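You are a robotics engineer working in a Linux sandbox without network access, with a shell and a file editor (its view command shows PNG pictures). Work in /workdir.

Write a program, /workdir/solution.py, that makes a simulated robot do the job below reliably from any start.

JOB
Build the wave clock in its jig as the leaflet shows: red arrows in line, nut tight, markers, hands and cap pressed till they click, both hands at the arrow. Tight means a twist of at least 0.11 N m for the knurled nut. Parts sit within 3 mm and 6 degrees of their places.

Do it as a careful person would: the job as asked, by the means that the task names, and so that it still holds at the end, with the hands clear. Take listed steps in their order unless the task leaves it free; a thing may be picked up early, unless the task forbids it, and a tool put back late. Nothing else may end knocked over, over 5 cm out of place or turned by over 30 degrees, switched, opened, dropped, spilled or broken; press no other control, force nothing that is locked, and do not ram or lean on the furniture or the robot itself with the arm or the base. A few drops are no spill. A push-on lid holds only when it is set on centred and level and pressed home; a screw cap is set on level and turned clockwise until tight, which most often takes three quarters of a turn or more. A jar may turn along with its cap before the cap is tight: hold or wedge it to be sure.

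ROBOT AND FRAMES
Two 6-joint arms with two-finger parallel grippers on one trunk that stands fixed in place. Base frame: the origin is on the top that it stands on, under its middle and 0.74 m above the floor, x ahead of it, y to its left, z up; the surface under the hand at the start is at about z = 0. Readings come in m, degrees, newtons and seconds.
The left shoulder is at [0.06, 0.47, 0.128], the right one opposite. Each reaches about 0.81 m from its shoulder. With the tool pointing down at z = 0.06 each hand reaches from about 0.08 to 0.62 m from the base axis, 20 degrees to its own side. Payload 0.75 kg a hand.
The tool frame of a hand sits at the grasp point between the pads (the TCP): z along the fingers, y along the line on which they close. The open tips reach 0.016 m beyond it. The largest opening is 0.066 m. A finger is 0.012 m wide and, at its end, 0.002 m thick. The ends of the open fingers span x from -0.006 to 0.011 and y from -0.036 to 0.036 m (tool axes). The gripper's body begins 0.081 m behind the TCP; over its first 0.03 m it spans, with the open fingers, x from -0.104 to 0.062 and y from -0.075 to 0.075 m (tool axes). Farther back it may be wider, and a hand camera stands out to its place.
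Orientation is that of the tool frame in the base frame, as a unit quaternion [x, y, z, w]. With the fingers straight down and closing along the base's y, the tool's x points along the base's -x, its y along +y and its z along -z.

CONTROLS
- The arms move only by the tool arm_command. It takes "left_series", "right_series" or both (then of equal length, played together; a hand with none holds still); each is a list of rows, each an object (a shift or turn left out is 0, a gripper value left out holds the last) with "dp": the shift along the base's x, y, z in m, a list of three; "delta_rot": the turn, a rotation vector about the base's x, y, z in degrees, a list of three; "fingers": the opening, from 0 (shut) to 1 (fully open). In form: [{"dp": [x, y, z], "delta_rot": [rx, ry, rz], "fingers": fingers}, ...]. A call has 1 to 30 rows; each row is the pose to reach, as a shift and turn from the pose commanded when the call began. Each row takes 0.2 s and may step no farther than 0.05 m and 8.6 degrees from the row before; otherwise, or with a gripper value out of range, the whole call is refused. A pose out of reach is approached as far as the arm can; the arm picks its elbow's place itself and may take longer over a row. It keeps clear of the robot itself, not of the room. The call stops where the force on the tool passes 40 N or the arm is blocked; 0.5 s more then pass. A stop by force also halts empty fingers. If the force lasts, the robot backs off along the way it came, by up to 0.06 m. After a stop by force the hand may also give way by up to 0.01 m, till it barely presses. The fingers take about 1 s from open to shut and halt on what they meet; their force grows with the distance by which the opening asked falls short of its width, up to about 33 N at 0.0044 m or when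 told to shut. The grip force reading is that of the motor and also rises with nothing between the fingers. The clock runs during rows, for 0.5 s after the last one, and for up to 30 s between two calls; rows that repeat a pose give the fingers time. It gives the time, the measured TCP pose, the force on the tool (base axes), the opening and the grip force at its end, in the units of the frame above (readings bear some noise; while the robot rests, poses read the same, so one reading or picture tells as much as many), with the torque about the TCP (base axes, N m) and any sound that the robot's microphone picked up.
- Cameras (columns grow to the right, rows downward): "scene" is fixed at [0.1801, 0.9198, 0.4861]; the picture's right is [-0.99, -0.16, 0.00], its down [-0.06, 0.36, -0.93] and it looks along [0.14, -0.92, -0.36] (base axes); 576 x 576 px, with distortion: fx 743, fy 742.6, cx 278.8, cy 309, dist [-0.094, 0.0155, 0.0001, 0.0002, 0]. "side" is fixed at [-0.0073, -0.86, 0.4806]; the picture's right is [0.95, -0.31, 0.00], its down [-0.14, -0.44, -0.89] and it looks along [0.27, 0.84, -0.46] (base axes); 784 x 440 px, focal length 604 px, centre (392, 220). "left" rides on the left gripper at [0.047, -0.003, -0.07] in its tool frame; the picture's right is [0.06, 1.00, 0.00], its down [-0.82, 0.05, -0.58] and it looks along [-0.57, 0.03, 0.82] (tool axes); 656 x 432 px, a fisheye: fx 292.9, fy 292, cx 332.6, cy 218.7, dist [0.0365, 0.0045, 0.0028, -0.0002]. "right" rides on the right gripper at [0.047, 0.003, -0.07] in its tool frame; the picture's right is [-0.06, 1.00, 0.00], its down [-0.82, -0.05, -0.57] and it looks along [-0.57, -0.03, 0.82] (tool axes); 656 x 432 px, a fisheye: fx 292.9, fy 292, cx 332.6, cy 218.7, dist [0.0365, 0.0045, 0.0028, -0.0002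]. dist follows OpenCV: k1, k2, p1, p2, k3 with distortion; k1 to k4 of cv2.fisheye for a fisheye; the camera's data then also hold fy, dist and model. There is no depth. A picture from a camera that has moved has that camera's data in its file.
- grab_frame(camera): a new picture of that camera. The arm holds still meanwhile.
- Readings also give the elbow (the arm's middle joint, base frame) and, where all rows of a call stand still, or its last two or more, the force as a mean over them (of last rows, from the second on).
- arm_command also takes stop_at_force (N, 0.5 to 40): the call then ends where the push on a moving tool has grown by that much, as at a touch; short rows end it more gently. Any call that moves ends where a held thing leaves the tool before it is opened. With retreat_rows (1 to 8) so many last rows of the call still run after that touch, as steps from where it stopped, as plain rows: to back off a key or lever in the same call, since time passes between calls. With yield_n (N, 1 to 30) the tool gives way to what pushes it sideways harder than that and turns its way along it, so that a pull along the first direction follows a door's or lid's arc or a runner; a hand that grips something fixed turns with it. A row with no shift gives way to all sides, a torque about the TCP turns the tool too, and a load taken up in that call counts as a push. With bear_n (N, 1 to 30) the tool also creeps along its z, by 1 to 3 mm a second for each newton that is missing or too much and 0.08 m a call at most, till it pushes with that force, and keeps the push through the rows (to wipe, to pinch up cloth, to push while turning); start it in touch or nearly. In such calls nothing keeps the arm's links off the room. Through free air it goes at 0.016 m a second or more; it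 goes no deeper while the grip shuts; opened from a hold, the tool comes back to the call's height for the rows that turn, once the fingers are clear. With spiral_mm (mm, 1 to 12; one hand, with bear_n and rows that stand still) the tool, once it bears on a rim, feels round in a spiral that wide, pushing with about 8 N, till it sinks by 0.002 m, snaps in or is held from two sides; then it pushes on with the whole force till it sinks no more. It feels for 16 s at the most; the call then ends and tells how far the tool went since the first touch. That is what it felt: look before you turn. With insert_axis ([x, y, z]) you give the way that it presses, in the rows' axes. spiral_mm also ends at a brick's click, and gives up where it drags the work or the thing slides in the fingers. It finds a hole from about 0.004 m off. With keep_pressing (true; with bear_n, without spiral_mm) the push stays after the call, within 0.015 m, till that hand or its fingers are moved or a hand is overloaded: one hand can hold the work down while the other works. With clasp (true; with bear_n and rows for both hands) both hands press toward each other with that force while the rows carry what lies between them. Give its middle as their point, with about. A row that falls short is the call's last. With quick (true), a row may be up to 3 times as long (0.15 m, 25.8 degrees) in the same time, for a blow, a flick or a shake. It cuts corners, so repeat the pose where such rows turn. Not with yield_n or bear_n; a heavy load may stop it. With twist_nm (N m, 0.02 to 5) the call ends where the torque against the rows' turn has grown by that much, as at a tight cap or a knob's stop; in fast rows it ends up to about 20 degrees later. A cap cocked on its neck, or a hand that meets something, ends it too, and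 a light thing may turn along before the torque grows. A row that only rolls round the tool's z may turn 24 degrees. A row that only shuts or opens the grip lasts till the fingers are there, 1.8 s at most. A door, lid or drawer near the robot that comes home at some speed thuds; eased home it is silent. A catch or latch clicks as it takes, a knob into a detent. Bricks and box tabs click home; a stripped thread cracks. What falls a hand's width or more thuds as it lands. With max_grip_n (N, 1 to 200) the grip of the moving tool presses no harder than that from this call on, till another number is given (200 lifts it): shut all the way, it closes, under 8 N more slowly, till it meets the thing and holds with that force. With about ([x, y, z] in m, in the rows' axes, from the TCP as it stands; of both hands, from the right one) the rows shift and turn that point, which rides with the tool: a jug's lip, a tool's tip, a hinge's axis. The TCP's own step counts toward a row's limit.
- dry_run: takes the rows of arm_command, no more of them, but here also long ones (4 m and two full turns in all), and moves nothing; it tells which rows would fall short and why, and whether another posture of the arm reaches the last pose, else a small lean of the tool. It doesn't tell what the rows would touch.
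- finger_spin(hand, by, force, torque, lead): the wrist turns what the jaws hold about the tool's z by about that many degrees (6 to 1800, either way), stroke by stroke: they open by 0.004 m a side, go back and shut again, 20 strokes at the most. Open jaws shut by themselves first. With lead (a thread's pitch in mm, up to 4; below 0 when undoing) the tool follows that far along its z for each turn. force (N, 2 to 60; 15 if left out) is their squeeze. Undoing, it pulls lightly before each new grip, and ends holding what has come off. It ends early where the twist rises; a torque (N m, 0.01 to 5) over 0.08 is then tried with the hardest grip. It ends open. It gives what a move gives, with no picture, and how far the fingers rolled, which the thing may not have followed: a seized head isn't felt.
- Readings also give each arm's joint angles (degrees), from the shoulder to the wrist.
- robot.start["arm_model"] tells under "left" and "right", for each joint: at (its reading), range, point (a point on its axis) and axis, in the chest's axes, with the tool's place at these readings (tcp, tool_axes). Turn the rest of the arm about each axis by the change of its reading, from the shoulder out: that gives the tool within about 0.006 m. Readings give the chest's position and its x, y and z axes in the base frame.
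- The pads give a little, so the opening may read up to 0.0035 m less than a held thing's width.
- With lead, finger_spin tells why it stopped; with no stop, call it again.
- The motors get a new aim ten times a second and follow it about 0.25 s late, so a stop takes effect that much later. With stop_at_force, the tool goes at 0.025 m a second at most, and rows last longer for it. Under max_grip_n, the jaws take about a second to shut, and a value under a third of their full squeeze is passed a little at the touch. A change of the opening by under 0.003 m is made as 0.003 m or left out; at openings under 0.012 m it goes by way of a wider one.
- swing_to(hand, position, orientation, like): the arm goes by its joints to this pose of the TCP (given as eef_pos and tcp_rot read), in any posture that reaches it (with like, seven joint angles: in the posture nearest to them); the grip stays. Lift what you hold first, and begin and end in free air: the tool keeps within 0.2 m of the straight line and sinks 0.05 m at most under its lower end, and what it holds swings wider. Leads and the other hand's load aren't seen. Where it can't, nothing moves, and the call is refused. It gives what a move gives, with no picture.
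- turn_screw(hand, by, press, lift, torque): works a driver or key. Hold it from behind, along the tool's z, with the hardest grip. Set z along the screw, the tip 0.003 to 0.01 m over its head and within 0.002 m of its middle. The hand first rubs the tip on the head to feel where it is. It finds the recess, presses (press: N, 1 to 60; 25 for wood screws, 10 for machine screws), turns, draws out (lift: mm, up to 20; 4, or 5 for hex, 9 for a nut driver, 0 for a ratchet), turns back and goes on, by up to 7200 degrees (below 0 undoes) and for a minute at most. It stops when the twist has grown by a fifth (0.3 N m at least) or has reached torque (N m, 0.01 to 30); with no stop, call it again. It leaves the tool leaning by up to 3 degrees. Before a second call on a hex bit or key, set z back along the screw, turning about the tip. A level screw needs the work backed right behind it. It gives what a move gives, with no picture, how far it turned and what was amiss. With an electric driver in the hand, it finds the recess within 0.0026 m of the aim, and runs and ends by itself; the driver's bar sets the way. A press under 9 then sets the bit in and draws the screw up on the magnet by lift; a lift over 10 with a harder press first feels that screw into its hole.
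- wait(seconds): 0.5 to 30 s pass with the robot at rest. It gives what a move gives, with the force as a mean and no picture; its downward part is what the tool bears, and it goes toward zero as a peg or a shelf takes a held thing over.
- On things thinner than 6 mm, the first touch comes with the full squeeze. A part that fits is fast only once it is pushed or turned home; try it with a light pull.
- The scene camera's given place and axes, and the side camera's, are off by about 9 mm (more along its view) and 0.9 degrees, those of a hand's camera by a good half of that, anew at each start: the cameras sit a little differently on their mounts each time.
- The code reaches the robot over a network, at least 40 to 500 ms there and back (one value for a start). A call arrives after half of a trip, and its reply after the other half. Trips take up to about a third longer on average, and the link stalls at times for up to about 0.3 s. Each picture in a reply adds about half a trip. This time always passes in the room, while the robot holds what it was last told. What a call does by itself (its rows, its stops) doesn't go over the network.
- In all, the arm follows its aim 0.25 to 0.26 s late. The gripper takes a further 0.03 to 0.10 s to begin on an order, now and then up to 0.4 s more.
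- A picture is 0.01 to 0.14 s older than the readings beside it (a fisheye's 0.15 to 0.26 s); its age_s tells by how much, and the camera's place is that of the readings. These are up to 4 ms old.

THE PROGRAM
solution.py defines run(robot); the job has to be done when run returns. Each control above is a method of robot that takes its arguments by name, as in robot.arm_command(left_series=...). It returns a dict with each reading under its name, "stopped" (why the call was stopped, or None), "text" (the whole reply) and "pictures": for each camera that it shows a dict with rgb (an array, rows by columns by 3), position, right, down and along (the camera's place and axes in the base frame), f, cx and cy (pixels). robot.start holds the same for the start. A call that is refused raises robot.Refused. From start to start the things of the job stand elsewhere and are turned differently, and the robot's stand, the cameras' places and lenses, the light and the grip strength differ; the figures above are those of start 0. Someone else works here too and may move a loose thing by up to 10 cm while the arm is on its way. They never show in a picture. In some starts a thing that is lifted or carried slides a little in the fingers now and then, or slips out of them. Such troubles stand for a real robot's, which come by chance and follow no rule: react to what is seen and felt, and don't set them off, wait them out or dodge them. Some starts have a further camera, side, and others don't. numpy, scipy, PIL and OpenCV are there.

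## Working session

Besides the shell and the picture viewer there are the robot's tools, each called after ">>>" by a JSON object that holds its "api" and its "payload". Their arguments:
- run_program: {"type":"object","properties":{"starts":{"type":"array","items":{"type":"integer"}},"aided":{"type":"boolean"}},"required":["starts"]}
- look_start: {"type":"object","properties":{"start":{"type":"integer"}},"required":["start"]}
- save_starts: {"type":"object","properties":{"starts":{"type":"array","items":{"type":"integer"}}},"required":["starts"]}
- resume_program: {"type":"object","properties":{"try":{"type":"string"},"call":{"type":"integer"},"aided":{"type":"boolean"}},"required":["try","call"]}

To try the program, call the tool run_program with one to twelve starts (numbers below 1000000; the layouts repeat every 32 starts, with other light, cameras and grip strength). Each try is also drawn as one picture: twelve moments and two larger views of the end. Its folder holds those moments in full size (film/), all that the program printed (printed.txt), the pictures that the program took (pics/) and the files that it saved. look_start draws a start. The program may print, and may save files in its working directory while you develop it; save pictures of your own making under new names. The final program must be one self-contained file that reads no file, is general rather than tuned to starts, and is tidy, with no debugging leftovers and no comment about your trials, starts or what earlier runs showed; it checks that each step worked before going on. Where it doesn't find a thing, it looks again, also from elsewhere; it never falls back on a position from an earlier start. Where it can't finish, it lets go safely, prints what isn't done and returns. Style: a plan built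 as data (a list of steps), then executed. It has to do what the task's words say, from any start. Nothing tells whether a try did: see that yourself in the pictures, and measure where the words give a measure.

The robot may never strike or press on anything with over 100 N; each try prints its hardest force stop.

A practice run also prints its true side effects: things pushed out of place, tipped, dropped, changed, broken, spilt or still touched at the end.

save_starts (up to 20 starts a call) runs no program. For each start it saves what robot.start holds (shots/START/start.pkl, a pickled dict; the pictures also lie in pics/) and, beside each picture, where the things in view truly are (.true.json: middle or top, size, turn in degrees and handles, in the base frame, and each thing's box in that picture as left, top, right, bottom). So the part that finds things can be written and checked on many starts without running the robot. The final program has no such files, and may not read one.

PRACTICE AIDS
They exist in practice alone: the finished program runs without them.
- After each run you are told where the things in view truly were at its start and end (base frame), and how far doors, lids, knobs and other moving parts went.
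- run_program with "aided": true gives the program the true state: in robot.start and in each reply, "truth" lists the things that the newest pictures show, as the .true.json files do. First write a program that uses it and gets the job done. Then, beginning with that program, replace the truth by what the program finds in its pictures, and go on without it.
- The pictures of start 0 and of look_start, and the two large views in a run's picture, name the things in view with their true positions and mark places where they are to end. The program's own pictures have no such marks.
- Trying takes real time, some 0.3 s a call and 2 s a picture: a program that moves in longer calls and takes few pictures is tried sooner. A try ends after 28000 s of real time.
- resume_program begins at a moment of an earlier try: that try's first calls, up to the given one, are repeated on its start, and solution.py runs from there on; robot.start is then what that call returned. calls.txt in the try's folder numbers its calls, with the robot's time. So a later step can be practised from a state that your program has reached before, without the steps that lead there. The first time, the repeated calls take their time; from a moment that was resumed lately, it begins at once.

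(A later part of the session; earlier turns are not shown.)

```bash
cd /workdir/runs; cat > ../dev/lg.sh <<'E'
# sh lg.sh run [from-step [to-step]] : condensed log
f=$(ls -d /workdir/runs/$1*|head -1)/log.txt
awk -v a="STEP ${2:-0} " -v b="STEP ${3:-99} " 'index($0,a){f=1} index($0,b){f=0} f' $f | grep -v -E 'examine|DONE|board_shape' | awk '/measure_load/{n++; if(n%3!=1) next} {print}' | sed -E "s/the (left|right) tool went since the first touch/went/; s/, 'stopped in row.*\] at / at /; s/stopped in row [0-9]+ \((left|right) hand\): //; s/; the commanded pose is now the measured one//; s/ cpu[0-9.]+//; s/ +/ /g; s/ marker//; s/, / /g" | cut -c1-${W:-170}
E
sh ../dev/lg.sh 030 9 15 | grep -v -E 'fit take|take w|slack|let_go'
```

```text
#347 STEP 9 large at 12
#352 plan_move large [256.0 -170.1 12.0] yaw0.0 tilt0.0 left lean 30/30 depth 1.5 to dial [449.9 51.0 55.0] yaw-44.7 tilt0.0 q [72. 51. 51. 2. 49. -1.] [47. 27. 86. -2. 3
#366 fit measure_load large d [-0.0 0.1 0.1] [-0. -0.8 -0. ] sup 0.79/41 -> [-0.0 0.1 0.1]
#366 fit refit dial_shape d [0.1 -0.2 0.5] [-0. -0. -0.] sup 0.86/69 -> [353.7 50.4 55.5] yaw0.2 tilt0.1
#368 over [-0.0 0.4 8.0] [0.1 0.1 0. ] F [-1.2 2. -0.4] w 0.0161
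#369 down [0.3 -0.5 3.6] [-0.1 -0. 0.1] F [ 3.3 -3.4 1.2] w 0.0161
#370 entry [-0.3 0.1 2.4] [0. 0.1 0.1] F [ 1.4 -0.9 2.1] w 0.0161
#371 NOTE left None ['heard: snap'] at [446.5 54.4 74.9] w 0.0161
#371 push12 [0.2 0.4 0.6] [-0.1 0.1 0.2] F [ 2.9 -3.5 14.3] w 0.0161
#376 fit refit dial_shape d [0.5 -0.3 0.6] [-0.1 -0. 0.1] sup 0.60/51 -> [354.1 50.1 55.6] yaw0.4 tilt0.1
#376 fit fit_marker large d [-0.3 0.3 0.5] [-0.2 -0.2 0. ] sup 0.98/87 -> [450.1 51.0 55.5] yaw0.4 tilt0.3
#376 STEP 10 large at 3
#381 plan_move large [166.8 -83.1 5.0] yaw-0.0 tilt0.0 right lean 0/0 depth 3.5 to dial [354.7 -46.1 55.0] yaw45.4 tilt0.0 q [ 74. 19. 105. 2. 57. -4.] [54. 36. 66. 2. 79
#388 fit measure_load large d [-0.2 -0.0 1.4] [-0. -0.4 0. ] sup 1.00/51 -> [-0.2 -0.0 1.4]
#388 fit refit dial_shape d [-0.4 0.4 0.4] [ 0. -0. 0.2] sup 0.90/97 -> [353.7 50.5 55.4] yaw0.6 tilt0.0
#394 over [-0.1 -0.1 8.5] [-0.1 0.1 0. ] F [-2.9 -2.9 -1.7] w 0.0164
#395 down [0.2 0.7 6.0] [ 0.3 -0.1 0.1] F [ 0.3 -1.2 2.7] w 0.0164
#396 entry [-0.0 0.0 4.1] [ 0.1 -0.1 0.1] F [-3.7 -3.8 -0.6] w 0.0164
#397 NOTE right None ['heard: snap'] at [357.4 -42.8 71.5] w 0.0164
#397 push12 [-0.3 -0.1 1.2] [ 0. -0.1 0.1] F [-1.5 -2.8 13.4] w 0.0164
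#402 fit refit dial_shape d [0.1 -0.1 1.2] [-0. -0. 0.] sup 0.82/109 -> [353.8 50.4 56.2] yaw0.6 tilt0.0
#402 fit fit_marker large d [-0.1 -0.3 1.6] [0. 0. 0.] sup 0.94/74 -> [354.6 -46.1 56.6] yaw0.6 tilt0.0
#402 STEP 11 large at 6
#406 plan_move large [106.0 -147.8 5.0] yaw-0.0 tilt0.0 right lean 5/5 depth 3.5 to dial [257.5 49.5 55.0] yaw60.6 tilt0.0 q [ 81. 5. 127. 1. 45. 4.] [69. 41. 57. 1. 78. 
#413 fit measure_load large d [-0.0 -0.0 0.4] [ 0. 0.1 -0. ] sup 0.96/47 -> [-0.0 -0.0 0.4]
#413 fit refit dial_shape d [0.3 -0.1 0.4] [ 0. -0.1 -0. ] sup 0.90/105 -> [354.0 50.4 55.4] yaw0.6 tilt0.1
#418 over [-0.2 0.2 9.3] [ 0. 0. -0.] F [-1.3 -2.4 -0.3] w 0.0161
#419 down [-0.2 -0.3 2.7] [-0.1 0.1 -0. ] F [-2. -5.4 -0.9] w 0.0161
#420 entry [0.1 -0.3 2.2] [-0. 0. -0.] F [1.3 2.4 2.3] w 0.0161
#421 NOTE right None ['heard: snap'] at [259.1 51.5 71.8] w 0.0161
#421 push12 [-0.2 -0.0 0.3] [ 0.1 -0.1 0. ] F [ 0.2 1.3 13.6] w 0.0161
#426 fit refit dial_shape d [-0.1 -0.7 0.5] [ 0. -0.1 0.3] sup 0.83/118 -> [353.9 49.7 55.5] yaw0.9 tilt0.1
#426 fit fit_marker large d [-0.0 -0.3 0.2] [ 0. -0. 0.] sup 1.00/83 -> [257.7 47.9 55.2] yaw0.9 tilt0.1
#426 STEP 12 large at 9
#430 plan_move large [171.1 -302.3 10.0] yaw-0.0 tilt180.0 dial NONE
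#430 plan_move large [171.1 -302.3 10.0] yaw-0.0 tilt180.0 table NONE
#430 plan_move large [171.1 -302.3 10.0] yaw-0.0 tilt180.0 table NONE
#430 plan_move large [171.1 -302.3 10.0] yaw-0.0 tilt180.0 table NONE
#430 plan_move large [171.1 -302.3 10.0] yaw-0.0 tilt180.0 right lean 35/37 depth 1.5 to table [119.6 -76.2 12.3] yaw-15.0 tilt108.0 q [ 57. 13. 126. 0. 77. -5.] [ 63. 23
#438 fit measure_load large d [-1.0 -0.0 -6.8] [-0. -0.2 -0. ] sup 1.00/52 -> [-1.0 -0.0 -6.8]
#447 plan_move large [111.2 -74.6 8.7] yaw-49.1 tilt90.0 dial NONE
#447 plan_move large [111.2 -74.6 8.7] yaw-49.1 tilt90.0 table NONE
#447 plan_move large [111.2 -74.6 8.7] yaw-49.1 tilt90.0 table NONE
#447 plan_move large [111.2 -74.6 8.7] yaw-49.1 tilt90.0 table NONE
#447 plan_move large [111.2 -74.6 8.7] yaw-49.1 tilt90.0 right lean 0/0 depth 6.0 to table [113.7 -79.8 9.8] yaw75.0 tilt90.0 q [ 81. 18. 107. 2. 56. 93.] [ 81. 19. 106. 
#456 fit measure_load large d [-0.2 -0.0 0.5] [ 0. 0.8 -0. ] sup 0.64/35 -> [-0.2 -0.0 0.5]
#465 plan_move large [113.5 -84.7 8.5] yaw59.2 tilt90.0 dial NONE
#465 plan_move large [113.5 -84.7 8.5] yaw59.2 tilt90.0 table NONE
#465 plan_move large [113.5 -84.7 8.5] yaw59.2 tilt90.0 table NONE
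#465 plan_move large [113.5 -84.7 8.5] yaw59.2 tilt90.0 table NONE
#465 plan_move large [113.5 -84.7 8.5] yaw59.2 tilt90.0 right lean 0/0 depth 6.0 to table [113.7 -79.8 9.8] yaw75.0 tilt90.0 q [ 81. 18. 107. 2. 56. 2.] [ 81. 19. 106. 2.
#473 fit measure_load large d [-0.3 -0.0 0.1] [-0. 1. 0.] sup 0.67/38 -> [-0.3 -0.0 0.1]
#482 plan_move large [111.8 -84.9 10.2] yaw151.4 tilt90.0 dial NONE
#482 plan_move large [111.8 -84.9 10.2] yaw151.4 tilt90.0 table NONE
#482 plan_move large [111.8 -84.9 10.2] yaw151.4 tilt90.0 table NONE
#482 plan_move large [111.8 -84.9 10.2] yaw151.4 tilt90.0 table NONE
#482 plan_move large [111.8 -84.9 10.2] yaw151.4 tilt90.0 right lean 0/0 depth 6.0 to table [113.7 -79.8 9.8] yaw75.0 tilt90.0 q [ 81. 18. 107. 2. 56. 4.] [ 81. 19. 106. 
#491 fit measure_load large d [0.1 -0.0 0.4] [-0. -0.2 0. ] sup 0.64/36 -> [0.1 -0.0 0.4]
#500 SETBACK no hand can bring the large to its place
#500 STEP 12 large at 9
#504 plan_move large [112.3 -79.7 8.7] yaw74.9 tilt90.0 dial NONE
#504 plan_move large [112.3 -79.7 8.7] yaw74.9 tilt90.0 table NONE
#504 plan_move large [112.3 -79.7 8.7] yaw74.9 tilt90.0 table NONE
#504 plan_move large [112.3 -79.7 8.7] yaw74.9 tilt90.0 table NONE
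#504 plan_move large [112.3 -79.7 8.7] yaw74.9 tilt90.0 right lean 0/0 depth 6.0 to table [113.7 -79.8 9.8] yaw75.0 tilt90.0 q [ 82. 19. 106. 2. 56. 3.] [ 81. 19. 106. 2.
#511 fit measure_load large d [-0.1 -0.1 0.2] [0. 0.6 0. ] sup 0.64/36 -> [-0.1 -0.1 0.2]
#524 plan_move large [109.8 -91.2 6.6] yaw82.9 tilt44.1 left lean 24/20 depth 2.5 to dial [352.4 145.9 55.0] yaw-44.1 tilt0.0 q [ 83. 33. 86. 10. 40. -18.] [47. 35. 70. 2
#534 fit measure_load large d [0.0 -0.0 1.0] [ 0. 0.5 -0. ] sup 1.00/49 -> [0.0 -0.0 1.0]
#534 fit refit dial_shape d [0.1 0.0 0.5] [ 0. -0. -0.] sup 0.73/69 -> [354.0 49.8 55.5] yaw0.9 tilt0.0
#536 over [-0.3 0.0 8.9] [-0. -0. -0.] F [-5.3 4.9 -1.6] w 0.0164
#537 down [-0.1 -0.4 4.1] [-0.1 0.1 -0.1] F [-1.4 0.9 -1.5] w 0.0164
#538 entry [0.1 -0.5 4.0] [-0.1 0. -0.2] F [ 0.7 -1.4 2.2] w 0.0164
#539 NOTE left None ['heard: snap'] at [358.9 139.3 72.7] w 0.0164
#539 push12 [0.2 -0.3 2.5] [-0.3 -0.1 -0.2] F [ 1.9 -2. 16.4] w 0.0164
#544 fit refit dial_shape d [0.2 -0.0 0.7] [ 0. -0.1 -0.1] sup 0.80/98 -> [354.2 49.7 55.7] yaw0.8 tilt0.1
#544 fit fit_marker large d [-0.1 -0.1 2.2] [ 0. -0. -0.] sup 0.93/67 -> [352.8 145.8 57.2] yaw0.8 tilt0.0
#544 STEP 13 small at 1
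#549 plan_move small [387.4 -86.5 5.1] yaw0.0 tilt0.0 right lean 15/15 depth 2.5 to dial [438.3 2.7 55.0] yaw45.8 tilt0.0 q [ 46. 28. 91. 11. 49. -37.] [51. 45. 51. 0. 71
#556 fit measure_load small d [-0.1 -0.0 0.5] [ 0. -0.1 -0. ] sup 0.71/27 -> [-0.1 -0.0 0.5]
#556 fit refit dial_shape d [-0.1 0.5 0.4] [ 0. -0. -0.2] sup 0.78/39 -> [354.1 50.2 55.4] yaw0.5 tilt0.0
#563 over [-0.1 -0.2 7.4] [-0.1 0.1 -0. ] F [8.3 9.8 0.5] w 0.0115
#564 down [-0.1 0.1 3.7] [ 0.1 -0. -0.1] F [-0.7 -1.7 0.2] w 0.0115
#565 entry [-0.6 -0.5 1.4] [-0. 0.1 -0. ] F [5.2 6.3 4.4] w 0.0115
#566 NOTE right None ['heard: snap'] at [438.1 3.0 74.1] w 0.0115
#566 push12 [-0.0 -0.3 0.5] [-0.1 -0.1 0. ] F [ 0.6 1.2 10.1] w 0.0115
#571 fit refit dial_shape d [0.2 0.1 0.3] [0.1 0. 0.4] sup 0.55/29 -> [354.3 50.3 55.3] yaw0.9 tilt0.1
#571 fit fit_marker small d [-0.2 -0.3 -1.4] [ 0. -0. -0.] sup 0.91/64 -> [438.2 3.2 53.6] yaw0.9 tilt0.1
#571 STEP 14 small at 2
#575 plan_move small [371.6 -132.4 6.5] yaw23.7 tilt90.0 dial NONE
#575 plan_move small [371.6 -132.4 6.5] yaw23.7 tilt90.0 right lean 30/42 depth 0.5 to rack [335.3 -250.6 13.6] yaw60.0 tilt18.0 q [ 38. 45. 65. 21. 95. -145.] [ 44. 38. 
#585 fit measure_load small d [0.1 -0.0 1.2] [ 0. -0. 0.] sup 0.63/22 -> [0.1 -0.0 1.2]
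#598 plan_move small [295.1 -249.3 11.9] yaw-0.0 tilt0.0 right lean 5/5 depth 3.5 to dial [403.8 -32.3 55.0] yaw45.9 tilt0.0 q [ 42. 3. 127. 2. 46. -6.] [51. 41. 56. 1. 7
#605 fit measure_load small d [0.1 0.0 0.2] [ 0. -0.9 0. ] sup 0.81/30 -> [0.1 0.0 0.2]
#605 fit refit dial_shape d [0.2 0.4 0.3] [ 0. 0. -0.2] sup 0.77/34 -> [354.5 50.7 55.3] yaw0.7 tilt0.0
#606 over [-0.2 -0.2 8.7] [ 0.3 -0.2 -0.1] F [-3.7 -2.3 -0.7] w 0.0115
#607 down [0.6 1.0 5.8] [ 0.2 -0.2 -0. ] F [-1.3 0.1 2.2] w 0.0115
#608 entry [0.6 0.9 5.8] [ 0.3 -0.2 -0. ] F [-3.3 -4. 2. ] w 0.0115
#609 NOTE right it sank and bears again or is held from two sides ['went: [-0.0026 -0.0024 -0.0055]' 'heard: snap' at [403.1 -32.1 72.2] w 0.0115
#609 spiral [-1.8 -1.4 0.5] [ 1. -0.6 0.6] F [2.3 3.3 3. ] w 0.0115
#613 fit refit dial_shape d [0.4 -0.6 0.2] [ 0. 0. -0.6] sup 0.55/27 -> [354.8 50.1 55.2] yaw0.2 tilt0.0
#613 fit fit_marker small d [-0.5 0.2 -1.4] [-0.1 -0.1 -0. ] sup 0.76/51 -> [402.7 -32.9 53.6] yaw0.2 tilt0.1
```

```bash
cd /workdir; ls; wc -l src/*.py; cat build.sh; cat dev/tr.py; cat solution.py
```

```text
build.sh
dev
mont.py
pics
runs
shots
solution.py
src
start0
tmp
   148 src/a_geometry.py
   243 src/b_camera.py
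   139 src/c_calibration.py
   147 src/d_landmarks.py
   169 src/e_arm.py
   132 src/f_parts.py
    59 src/g_room.py
   207 src/h_bench.py
   185 src/i_stock.py
   301 src/j_handling.py
   313 src/k_job.py
  2043 total
cat /workdir/src/[a-z]_*.py > /workdir/dev/lib.py
# practice harness: tracing, checkpoints
import sys,time,pickle,os,traceback,inspect as _i
import lib
from lib import *
from hx import Rec,mm,note
import dv
np.set_printoptions(precision=3,suppress=True,linewidth=190)
LOG=None; FITS=[]; RB=None
def log(*a): print(f'#{RB.n if RB else 0}',*a,file=LOG,flush=True)
def ps(p): return f'{mm(p.p)} yaw{p.yaw:.1f} tilt{p.tilt:.1f}'
def caller():
    f=sys._getframe(2)
    while f.f_code.co_name.startswith('<') or f.f_code.co_name=='tried': f=f.f_back
    return f.f_code.co_name
def install():
    fp,fs,look,nt=lib.fit_part,lib.fit_shape,Arm.look,Arm.note
    def keep(who,what,start,f,views):
        FITS.append((RB.n,who,what,f,[(p.call,p.side,c,p.width) for p,c in views]))
        log('  fit',who,getattr(what,'name',None) or getattr(what,'func',what).__name__,'d',mm(f.pose.p-start.p),turn_of(f.pose.R@start.R.T).round(1),'sup %.2f/%d'%(f.support,f.count),'->',ps(f.pose) if who!='measure_load' else mm(f.pose.p))
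    def fit_part(kind,start,sigma,views,reach=0.004):
        f=fp(kind,start,sigma,views,reach); who=caller()
        if who!='examine': keep(who,kind,start,f,views)
        return f
    def fit_shape(shape,start,sigma,views,reach=0.004):
        f=fs(shape,start,sigma,views,reach); keep(caller(),shape,start,f,views); return f
    lib.fit_part,lib.fit_shape=fit_part,fit_shape
    def look2(s): p=look(s); p.call=RB.n; return p
    Arm.look=look2
    def note2(s,reply,adrift=False):
        r=nt(s,reply,adrift); t=note(reply)
        if t or reply['stopped']: log('  NOTE',s.side,reply['stopped'],t,'at',mm(s.pose.p),'w',s.width)
        return r
    Arm.note=note2
    ex=Stock.examine
    def examine(s,k,pl,y,P,known=None):
        r=ex(s,k,pl,y,P,known)
        if r[1] and (r[0]>0.45 or known):
            FITS.append((RB.n,'examine',k,Fit(r[1],0,r[0],0),[(p.call,p.side,c,p.width) for p,c in s.best_views(P,k.middle(r[1]))]))
            if len(P)<3: log('  examine',k.name,'%.2f'%r[0],ps(r[1]),'d',known and mm(r[1].p-known.p))
        return r
    Stock.examine=examine
    def wrapm(cls,name,fmt):
        m=getattr(cls,name)
        def w(s,*a,**k):
            t=time.process_time(); r=m(s,*a,**k); log(' ',name,fmt(s,r,*a,**k),'cpu%.1f'%(time.process_time()-t)); return r
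        setattr(cls,name,w)
    def fm(s,r,part,base,goals,final=True):
        if not r: return f'{part.kind.name} {ps(part.pose)} {base} NONE'
        arm,tool,l=r; g=s.places[base]@l.goal@l.held.inverse()
        return f'{part.kind.name} {ps(part.pose)} {arm.side} lean {180-tool.tilt:.0f}/{180-g.tilt:.0f} depth {1000*(TIP-l.held(Z*part.kind.height/2)[2]):.1f} to {base} {ps(s.places[base]@l.goal)} q {arm.joints(tool).round()} {arm.joints(g).round()}'
    wrapm(Handler,'plan_move',fm)
    wrapm(Handler,'take',lambda s,r,arm,tool,l:f'w {arm.width}')
    wrapm(Handler,'press',lambda s,r,*a,**k:f'height {r*1000:.1f}')
    wrapm(Stock,'survey',lambda s,r,*a:str({k.name:s.missing(k) for k in KIT if s.missing(k)}))
    wrapm(Job,'plan_dial_grip',lambda s,r:f'{ps(r[0])} q {s.left.joints(r[0]).round()} {s.left.joints(s.dial_over_seat(r[1],.011)).round()}')
    lib.LOG=lambda tag,arm,tool: log('   ',tag,mm(arm.pose.p-tool.p),turn_of(arm.pose.R@tool.R.T).round(1),'F',arm.force,'w',arm.width)
    lg=Handler.let_go
    def let_go(s,arm,*a):
        if arm.load: log('  let_go',ps(arm.pose@arm.load.held),'miss',mm(arm.pose.p-s.aim(arm).p))
        return lg(s,arm,*a)
    Handler.let_go=let_go
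def save(job,name):
    robot=job.left.robot; job.robot=None; pics=job.cal.pictures; job.cal.pictures=[] if 'calib' not in name else pics
    for p in pics: p.forget()
    for a in job.arms.values(): a.robot=None; a.reply={k:v for k,v in a.reply.items() if k!='pictures'}
    pickle.dump((robot.n,job),open(f'ck_{name}.pkl','wb')); job.robot=robot; job.cal.pictures=pics
    for a in job.arms.values(): a.robot=robot
def begin(robot,ck=None):
    global LOG,RB
    LOG=open('log.txt','w'); install()
    if ck:
        n,job=pickle.load(open(ck,'rb')); RB=job.robot=Rec(robot,n)
        job.clicks=getattr(job,'clicks',[])
        for a in job.arms.values(): a.robot=RB; a.read(robot.start); a.clicks=job.clicks
    else: RB=Rec(robot); job=Job(RB)
    return job
def end(job): job.cal.pictures=[]; pickle.dump((FITS,job.cal),open('fits.pkl','wb'))
def drive(robot,ck=None,first=0,last=99,tries=2):
    job=begin(robot,ck)
    try:
        for k,(name,action) in list(enumerate(job.plan()))[first:last+1]:
            for t in range(tries):
                log('STEP',k,name)
                try: action(); break
                except Setback as e:
                    log('SETBACK',e); print(f'#{RB.n} step {k} setback:',e)
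                    if hasattr(job,'recover'): job.recover()
            else: print('gave up at',k,name); return
            save(job,f'{k}{"calib" if k==0 else ""}'); log('DONE',k,'clock',job.right.reply['clock'],job.left.reply['clock'])
        print('all done, call',RB.n)
    except Exception: print(traceback.format_exc()[-900:])
    finally: end(job)
import sys; sys.path.insert(0,'/workdir/dev')
from tr import *
def run(robot): drive(robot,'/workdir/runs/028_start6/ck_8.pkl',9,99,2)
```

```bash
cd /workdir; cat src/k_job.py
```

```text
# ---------------------------------------------------------------- the job

MOVEMENT_TOP, SHOULDER_TOP, PIN_TOP = (POCKET_FLOOR + z for z in (0.016, 0.032, 0.0545))
FACE = POST_TOP + DIAL_THICKNESS
DIAL = Kind('dial', 'steel', DIAL_THICKNESS, DIAL_THICKNESS, [drum(2000 * DIAL_RADIUS, -6, 0)[k::4] for k in range(4)])
DIAL_LEAN = 6.5
PRESSES = (12, 20, 28)
NUT_SEAT, NUT_TWIST = FACE + BRASS.height, 0.22


def LOG(*a): pass


def drawn_back(tool):
    return tool.shifted(-0.055 * unit(tool.R[:, 2] * [1, 1, 0]))


class Job(Handler):
    """The leaflet's steps. Each raises Setback unless it has seen or felt that it worked."""
    clock_base = 'jig'

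    def fitted(self, kind):
        return next(part for part in self.parts if part.kind is kind and part.fitted)

    def on_shaft(self, z):
        """The pose on the shaft at a height, facing the arrow."""
        return level([*self.fitted(MOVEMENT).pose.p[:2], z], self.places[self.clock_base].yaw)

    def fetch_for_shaft(self, kind, z):
        return self.fetch(kind, self.clock_base, self.places[self.clock_base].inverse() @ self.on_shaft(z))

    def record(self, part, pose):
        part.pose, part.fitted = pose, True
        self.parts.append(part)

    def take_in_bench(self):
        self.survey(KIT, self.scenes())

    def fit_movement(self):
        """Dips one corner into the pocket, slides it against the walls and lays the movement flat."""
        arm = self.fetch(MOVEMENT, 'jig', level(Z * (POCKET_FLOOR + 0.0035)))
        self.deliver(arm, 0.025)
        part, held, seat = arm.load.part, arm.load.held, self.places['jig'] @ level(Z * POCKET_FLOOR)
        corner = np.array([-0.028, -0.028 * SENSE[arm.side], 0])
        inward = seat.R @ unit(-corner)

        def tool(tipped, inset):
            return seat.turned(np.cross(inward, Z) * 5.5 * tipped, seat(corner)).shifted(inward * inset + Z * 0.0005) @ held.inverse()

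        for _ in range(3):
            arm.settle(tool(1, 0.004).shifted(Z * 0.011), 0.0008, 0.003)
            arm.go(tool(1, 0.004), step=0.003, free=False)
            arm.follow([arm.yielding(tool(1, 0.004 - 0.0065 * k), -k * (inward + Z), held(corner)) for k in (0.25, 0.5, 0.75, 1, 1)], free=False)
            arm.follow([arm.yielding(tool(1 - k, -0.002), -0.6 * inward - (1 + 3 * k) * Z, held.p) for k in (0.2, 0.4, 0.6, 0.8, 1, 1)], free=False)
            if (arm.pose @ held).p[2] < POCKET_FLOOR + 0.003:
                break
            arm.go(arm.pose.shifted(Z * 0.012), step=0.006, free=False)
            self.deliver(arm, 0.025)
            held, seat = arm.load.held, self.places['jig'] @ level(Z * POCKET_FLOOR)
        else:
            raise Setback('the movement does not go into the pocket')
        arm.go(arm.pose, free=False)
        self.let_go(arm, 0.04)
        part.pose = seat
        self.parts.append(part)
        views = list(map(self.view, self.close_views(seat(Z * 0.02), 0.18, arm)))
        fits = [fit_part(SHAFT, seat.shifted(Z * lift), (2, 2, 3, 3, 3, 0.01), views) for lift in (0, 0.005)]
        part.pose = max(fits, key=lambda fit: fit.count).pose
        if max(fit.support for fit in fits) < 0.5 or abs(part.pose.p[2] - POCKET_FLOOR) > 0.002 or part.pose.tilt > 2.5:
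            raise Setback('the movement does not lie flat in the pocket')
        part.pose, part.fitted = fit_part(SHAFT, level([*part.pose.p[:2], POCKET_FLOOR], seat.yaw), (1, 1, 0.5, 0.01, 0.01, 0.01), views, 0.002).pose, True

    def thread(self, kind, z):
        """Lowers a part over the shaft to the height z; gives the arm that holds it."""
        arm = self.fetch_for_shaft(kind, z)
        tool = self.deliver(arm, PIN_TOP + 0.013 - z)
        arm.settle(tool.shifted(Z * (PIN_TOP + 0.004 - z)), 0.0006, 0.0015)
        arm.go(tool.shifted(Z * 0.004), step=0.005, free=False)
        return arm

    def fit_washer(self, kind, seat):
        """Threads a washer on the shaft and tamps it down, which also tells how high it sits."""
        arm = self.thread(kind, seat + 0.006)
        part = arm.load.part
        arm.go(self.aim(arm), step=0.003, free=False)
        self.let_go(arm, 0.015)
        height = self.press(self.on_shaft(seat + kind.height).p, 0.013, [4], 0.014, [self.fitted(MOVEMENT)])
        if abs(height) > 0.003:
            raise Setback(f'the {kind.name} does not sit on its seat')
        self.record(part, self.on_shaft(seat))

    def clear_jig(self):
        """Takes away the loose parts that the dial would cover."""
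        for _ in range(len(self.parts)):
            covered = [part for part in self.loose() if norm((part.middle - self.places['jig'].p)[:2]) < DIAL_RADIUS + 0.025]
            for arm in self.arms.values():
                if arm.load:
                    self.set_down(arm)
            if not covered:
                return
            if self.inspect(covered[0]):
                self.restage(covered[0])
        raise Setback('the jig could not be cleared')

    def dial_over_seat(self, held, height):
        """The left tool's pose that holds the dial at a height over its seat, its far side leaning down."""
        tool = self.on_shaft(FACE) @ held.inverse()
        return tool.turned(np.cross(Z, unit(tool.R[:, 2])) * DIAL_LEAN, self.on_shaft(FACE).p).shifted(Z * height)

    def dial_carry(self, tool, held):
        """The tool poses that carry the dial from its stand to above its seat."""
        start, end = tool.shifted(Z * 0.08) @ held, self.dial_over_seat(held, 0.06) @ held
        return [start.towards(end, part) @ held.inverse() for part in (0, 0.25, 0.5, 0.75, 1)]

    def plan_dial_grip(self):
        """The left tool's pose at the dial's rim, and the dial's pose in that tool, that leave most room on the whole way."""
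        arm, dial, solids, best = self.left, self.places['dial'], self.solids(['dial']), (0.0, None)
        rim = np.vstack(DIAL.solids)
        for skew, side, roll in itertools.product((0, 15, -15, 30, -30, 45, -45), range(0, 360, 5), (90, -90)):
            tool = Pose(dial.p + 0.092 * heading(side) + Z * 0.0205, attitude(side + 180 + skew, 80, roll))
            held = tool.inverse() @ dial.shifted(Z * 0.0235).turned(heading(side + 270 + skew) * 10, tool.p)
            end = self.dial_over_seat(held, 0.011)
            poses = [tool, drawn_back(tool), end, drawn_back(end)] + self.dial_carry(tool, held)
            if not all(map(arm.reaches, poses)):
                continue
            joints = np.array([arm.joints(pose) for pose in poses])
            room = min(0.02, (joints[:, 2].min() - 30) / 1000, (np.abs(joints[:, 4]).min() - 10) / 700, (JOINT_RANGE[:, 1] - joints).min() / 400) - abs(skew) / 9000
            for k, pose in enumerate(poses):
                if room > best[0]:
                    low = [solid for solid in solids[1:] if k > 1 or solid is not self.stand]
                    room = min(room, self.headroom(arm, pose), gap(low, pose(hand_points(FULL_OPENING))), gap(low, *limb_balls(self.cal, 'left', joints[k])),
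                               gap(self.tall_solids(), (pose @ held)(rim)) if k > 3 else 1)
            if room > best[0]:
                best = room, (tool, held)
        if not best[1]:
            raise Setback('the left hand finds no way to take the dial to the jig')
        return best[1]

    def grip_dial(self, tool, held):
        """Slides the open left hand over the dial's rim and shuts it."""
        arm = self.left
        arm.settle(drawn_back(tool), 0.001, 0.0015)
        arm.go(tool, step=0.01, free=False)
        arm.fingers(0, 8, max_grip_n=200)
        if not 0.003 < arm.width < 0.009:
            self.release_dial()
            raise Setback('the dial was not gripped')
        arm.load, arm.doubt = Load(Part(DIAL, self.places['dial']), held, 'jig', Pose()), 1.0

    def release_dial(self):
        """Lowers the dial's near rim on the opening finger and draws the hand back."""
        arm = self.left
        for opening in (0.012, 0.024, 0.038, 0.052, FULL_OPENING):
            arm.fingers(opening, 2)
        arm.load = None
        arm.go(drawn_back(arm.pose), step=0.01, free=False)

    def watch_dial(self, expected, reach):
        """The dial's pose as the right camera sees it."""
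        views = [self.view(self.right.look())]
        fit = fit_shape(partial(dial_shape, centre=False), expected, (6, 6, 6, 3, 3, 4), views, reach)
        fit = fit_shape(partial(dial_shape, centre=False), fit.pose, (2, 2, 2, 1, 1, 3), views, 0.004)
        if fit.support < 0.4:
            raise Setback('the dial is not where it should be')
        return fit.pose

    def fit_dial(self):
        """The left hand carries the dial by its rim; the right camera guides it over the shaft and on to the posts."""
        left, right = self.left, self.right
        if not left.load:
            self.refit('dial', self.close_views(self.places['dial'].p, 0.2, left))
            tool, held = self.plan_dial_grip()
            self.travel(left, drawn_back(tool).shifted(Z * 0.03), opening=FULL_OPENING)
            self.grip_dial(tool, held)
            del self.places['dial']
            left.go(*self.dial_carry(tool, held), step=0.02)
        load = left.load
        left.settle(self.dial_over_seat(load.held, 0.06), 0.003, 0.003)
        in_the_way = [pillar(centre - Z * 0.08, 0.12, 0.16) for centre in (*limb_balls(self.cal, 'left', left.q)[0], left.pose(-Z * 0.06))]
        viewpoints = self.viewpoints(right, self.on_shaft(PIN_TOP).p, 0.21, [(pitch, roll, 0) for pitch in (0, 12, -12, 24) for roll in (0, 60, -60)])
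        viewpoint = next((pose for pose in viewpoints if gap(in_the_way, pose(hand_points(FULL_OPENING))) > 0.01 and pose.p[2] > 0.16), None)
        if viewpoint is None:
            raise Setback('the right camera cannot watch the dial')
        right.go(right.pose.shifted(Z * max(0, viewpoint.p[2] - right.pose.p[2])), viewpoint, rest=2)
        for height, within in ((0.06, 0.01), (0.042, 0.001), (0.0165, 0.0005)):
            for _ in range(6):
                left.go(self.dial_over_seat(load.held, height), step=0.007, rest=2, free=height > 0.02)
                seen = self.watch_dial(left.pose @ load.held, 0.012 if height > 0.05 else 0.004)
                load.held = left.pose.inverse() @ seen
                if norm((seen(-Z * 0.003) - self.on_shaft(0).p)[:2]) < within:
                    break
        left.go(self.dial_over_seat(load.held, 0.0095), step=0.003, rest=2, free=False)
        self.watch_dial(left.pose @ load.held, 0.004)
        self.release_dial()
        seen = self.watch_dial(self.on_shaft(FACE), 0.008)
        self.places['dial'] = level([*seen.p[:2], FACE], seen.yaw)
        self.travel(left, REST['left'], alone=False)
        if abs(seen.p[2] - FACE) > 0.002 or seen.tilt > 1.5 or abs(wrap(seen.yaw - self.places['jig'].yaw)) > 3:
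            raise Setback('the dial does not lie right on its posts')
        self.clock_base = 'dial'

    def start_nut(self):
        arm = self.thread(NUT, SHOULDER_TOP)
        part = arm.load.part
        arm.go(self.aim(arm), step=0.003, free=False)
        self.let_go(arm, 0.03)
        self.record(part, self.on_shaft(SHOULDER_TOP))

    def see_on_shaft(self, kind, z, arm):
        """How a part that should sit on the shaft at the height z shows in close views."""
        views = list(map(self.view, self.close_views(self.on_shaft(z).p, 0.15, arm)))
        return max((fit_part(kind, self.on_shaft(z + lift), (1.5, 1.5, 3, 1, 1, 0.01), views) for lift in (-0.003, 0, 0.003)), key=lambda fit: fit.count)

    def nut_holds(self, arm):
        """Turns the gripped nut on by small steps; tells whether it took the full twist twice running."""
        twists = []
        while len(twists) < 3 or (len(twists) < 12 and max(twists[-2:]) > 0.08):
            arm.send([arm.command.turned(arm.command.R[:, 2] * roll, arm.command(PINCH)) for roll in (1.5, 3, 3, 3, 3)])
            twists.append(arm.twist)
            if len(twists) > 1 and min(twists[-2:]) > NUT_TWIST:
                return True
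        return False

    def tighten_nut(self):
        """Runs the nut down stroke by stroke, bearing on it so that the clock stays still, until it takes the twist."""
        nut, arm = self.fitted(NUT), self.left
        nut.pose = level(self.see_on_shaft(NUT, nut.pose.p[2], arm).pose.p)
        yaw, opening = bearing(nut.pose.p - SHOULDER['left']), opening_for(NUT)

        def tool(roll, push=0):
            R = attitude(yaw, 0, roll)
            return arm.yielding(Pose([*nut.pose.p[:2], max(nut.pose.p[2] + 0.0015, NUT_SEAT + 0.0022)] - R @ PINCH, R), -Z * push, PINCH)

        self.travel(arm, tool(-120).shifted(Z * 0.03), opening=opening)
        arm.settle(tool(-120).shifted(Z * 0.012), 0.001, 0.002)
        for _ in range(22):
            arm.go(tool(-120), step=0.005)
            arm.settle(tool(-120), 0.001, 0.001, 4)
            arm.fingers(0, 4, max_grip_n=200)
            arm.follow([tool(-120, 6)], free=False)
            arm.follow([tool(roll, 6) for roll in np.linspace(-112, 88, 26)] + [tool(88)], free=False, twist_nm=0.07)
            tight = (arm.cut_short or arm.twist > 0.1) and self.nut_holds(arm)
            if abs(arm.width - NUT.width) > 0.004:
                raise Setback('the fingers have lost the nut')
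            arm.fingers(opening, 3)
            nut.pose.p[2] = max(NUT_SEAT, nut.pose.p[2] - 0.00045)
            if tight:
                break
        else:
            raise Setback('the nut does not get tight')
        arm.go(arm.pose.shifted(Z * 0.035), step=0.01, free=False)
        if self.see_on_shaft(NUT, NUT_SEAT, arm).pose.p[2] > NUT_SEAT + 0.002:
            raise Setback('the nut is not down on its washer')

    def push_home(self, arm, entry):
        """Lowers the load, which meets its seat's rim entry above its goal, feels for the way in, presses it home and lets go."""
        tool, at = self.aim(arm), arm.load.held.p
        self.clicks.clear()
        arm.settle(tool.shifted(Z * (entry + 0.0025)), 0.0004, 0.0012, 8)
        LOG('over', arm, tool)
        arm.go(tool.shifted(Z * (entry - 0.002)), step=0.0015, free=False)
        LOG('down', arm, tool)
        arm.push(tool.shifted(Z * (entry - 0.003)), (2, 4, 4, 4), at)
        LOG('entry', arm, tool)
        if arm.pose.p[2] - tool.p[2] > entry - 0.0015 and not self.snapped:
            arm.send([arm.command] * 5, bear_n=10, spiral_mm=3, insert_axis=[0, 0, -1])
            LOG('spiral', arm, tool)
        if not self.snapped:
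            self.bear(arm, Pose([*arm.pose.p[:2], tool.p[2]], tool.R), at, PRESSES)
            arm.push(Pose(arm.pose.p, tool.R), (6, 3, 1, 1), at)
        LOG('slack', arm, tool)
        self.let_go(arm)

    def fit_marker(self, hour):
        kind, seat = SMALL if hour % 3 else LARGE, level(dial_hole(hour))
        arm = self.fetch(kind, 'dial', seat)
        part = arm.load.part
        self.deliver(arm, 0.02)
        self.push_home(arm, kind.peg)
        views = [self.view(arm.look())]
        self.refit('dial', [views[0][0]])
        fit_part(kind, self.places['dial'] @ seat, (0.3, 0.3, 2, 0.5, 0.5, 0.01), views)
        if not self.snapped:
            self.press(self.places['dial'](seat.p + Z * kind.height), 0, PRESSES)
        self.record(part, self.places['dial'] @ seat)

    def fit_on_shaft(self, kind, seat, entry):
        arm = self.fetch_for_shaft(kind, seat)
        part = arm.load.part
        tool = self.deliver(arm, PIN_TOP + 0.013 - seat)
        arm.settle(tool.shifted(Z * (PIN_TOP + 0.004 - seat)), 0.0006, 0.0015)
        self.push_home(arm, entry - seat)
        views = list(map(self.view, self.close_views(self.on_shaft(seat).p, 0.17, arm)))
        fit_part(kind, self.on_shaft(seat), (0.5, 0.5, 3, 0.5, 0.5, 4 if kind in POINTED else 0.01), views)
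        self.record(part, self.on_shaft(seat))

    def plan(self):
        return [('calibrating the arms', self.calibrate),
                ('finding the parts', self.take_in_bench),
                ('movement in the pocket', self.fit_movement),
                ('rubber washer on the shaft', partial(self.fit_washer, RUBBER, MOVEMENT_TOP)),
                ('room for the dial', self.clear_jig),
                ('dial on the posts, arrows in line', self.fit_dial),
                ('brass washer on the shaft', partial(self.fit_washer, BRASS, FACE)),
                ('nut on the shaft', self.start_nut),
                ('nut tight', self.tighten_nut),
                *((f'large marker at {hour}', partial(self.fit_marker, hour)) for hour in (12, 3, 6, 9)),
                *((f'small marker at {hour}', partial(self.fit_marker, hour)) for hour in HOURS if hour % 3),
                ('hour hand', partial(self.fit_on_shaft, HOUR, 0.0635, 0.0715)),
                ('minute hand', partial(self.fit_on_shaft, MINUTE, 0.0715, 0.0795)),
                ('red cap', partial(self.fit_on_shaft, CAP, 0.0795, 0.0845))]
```

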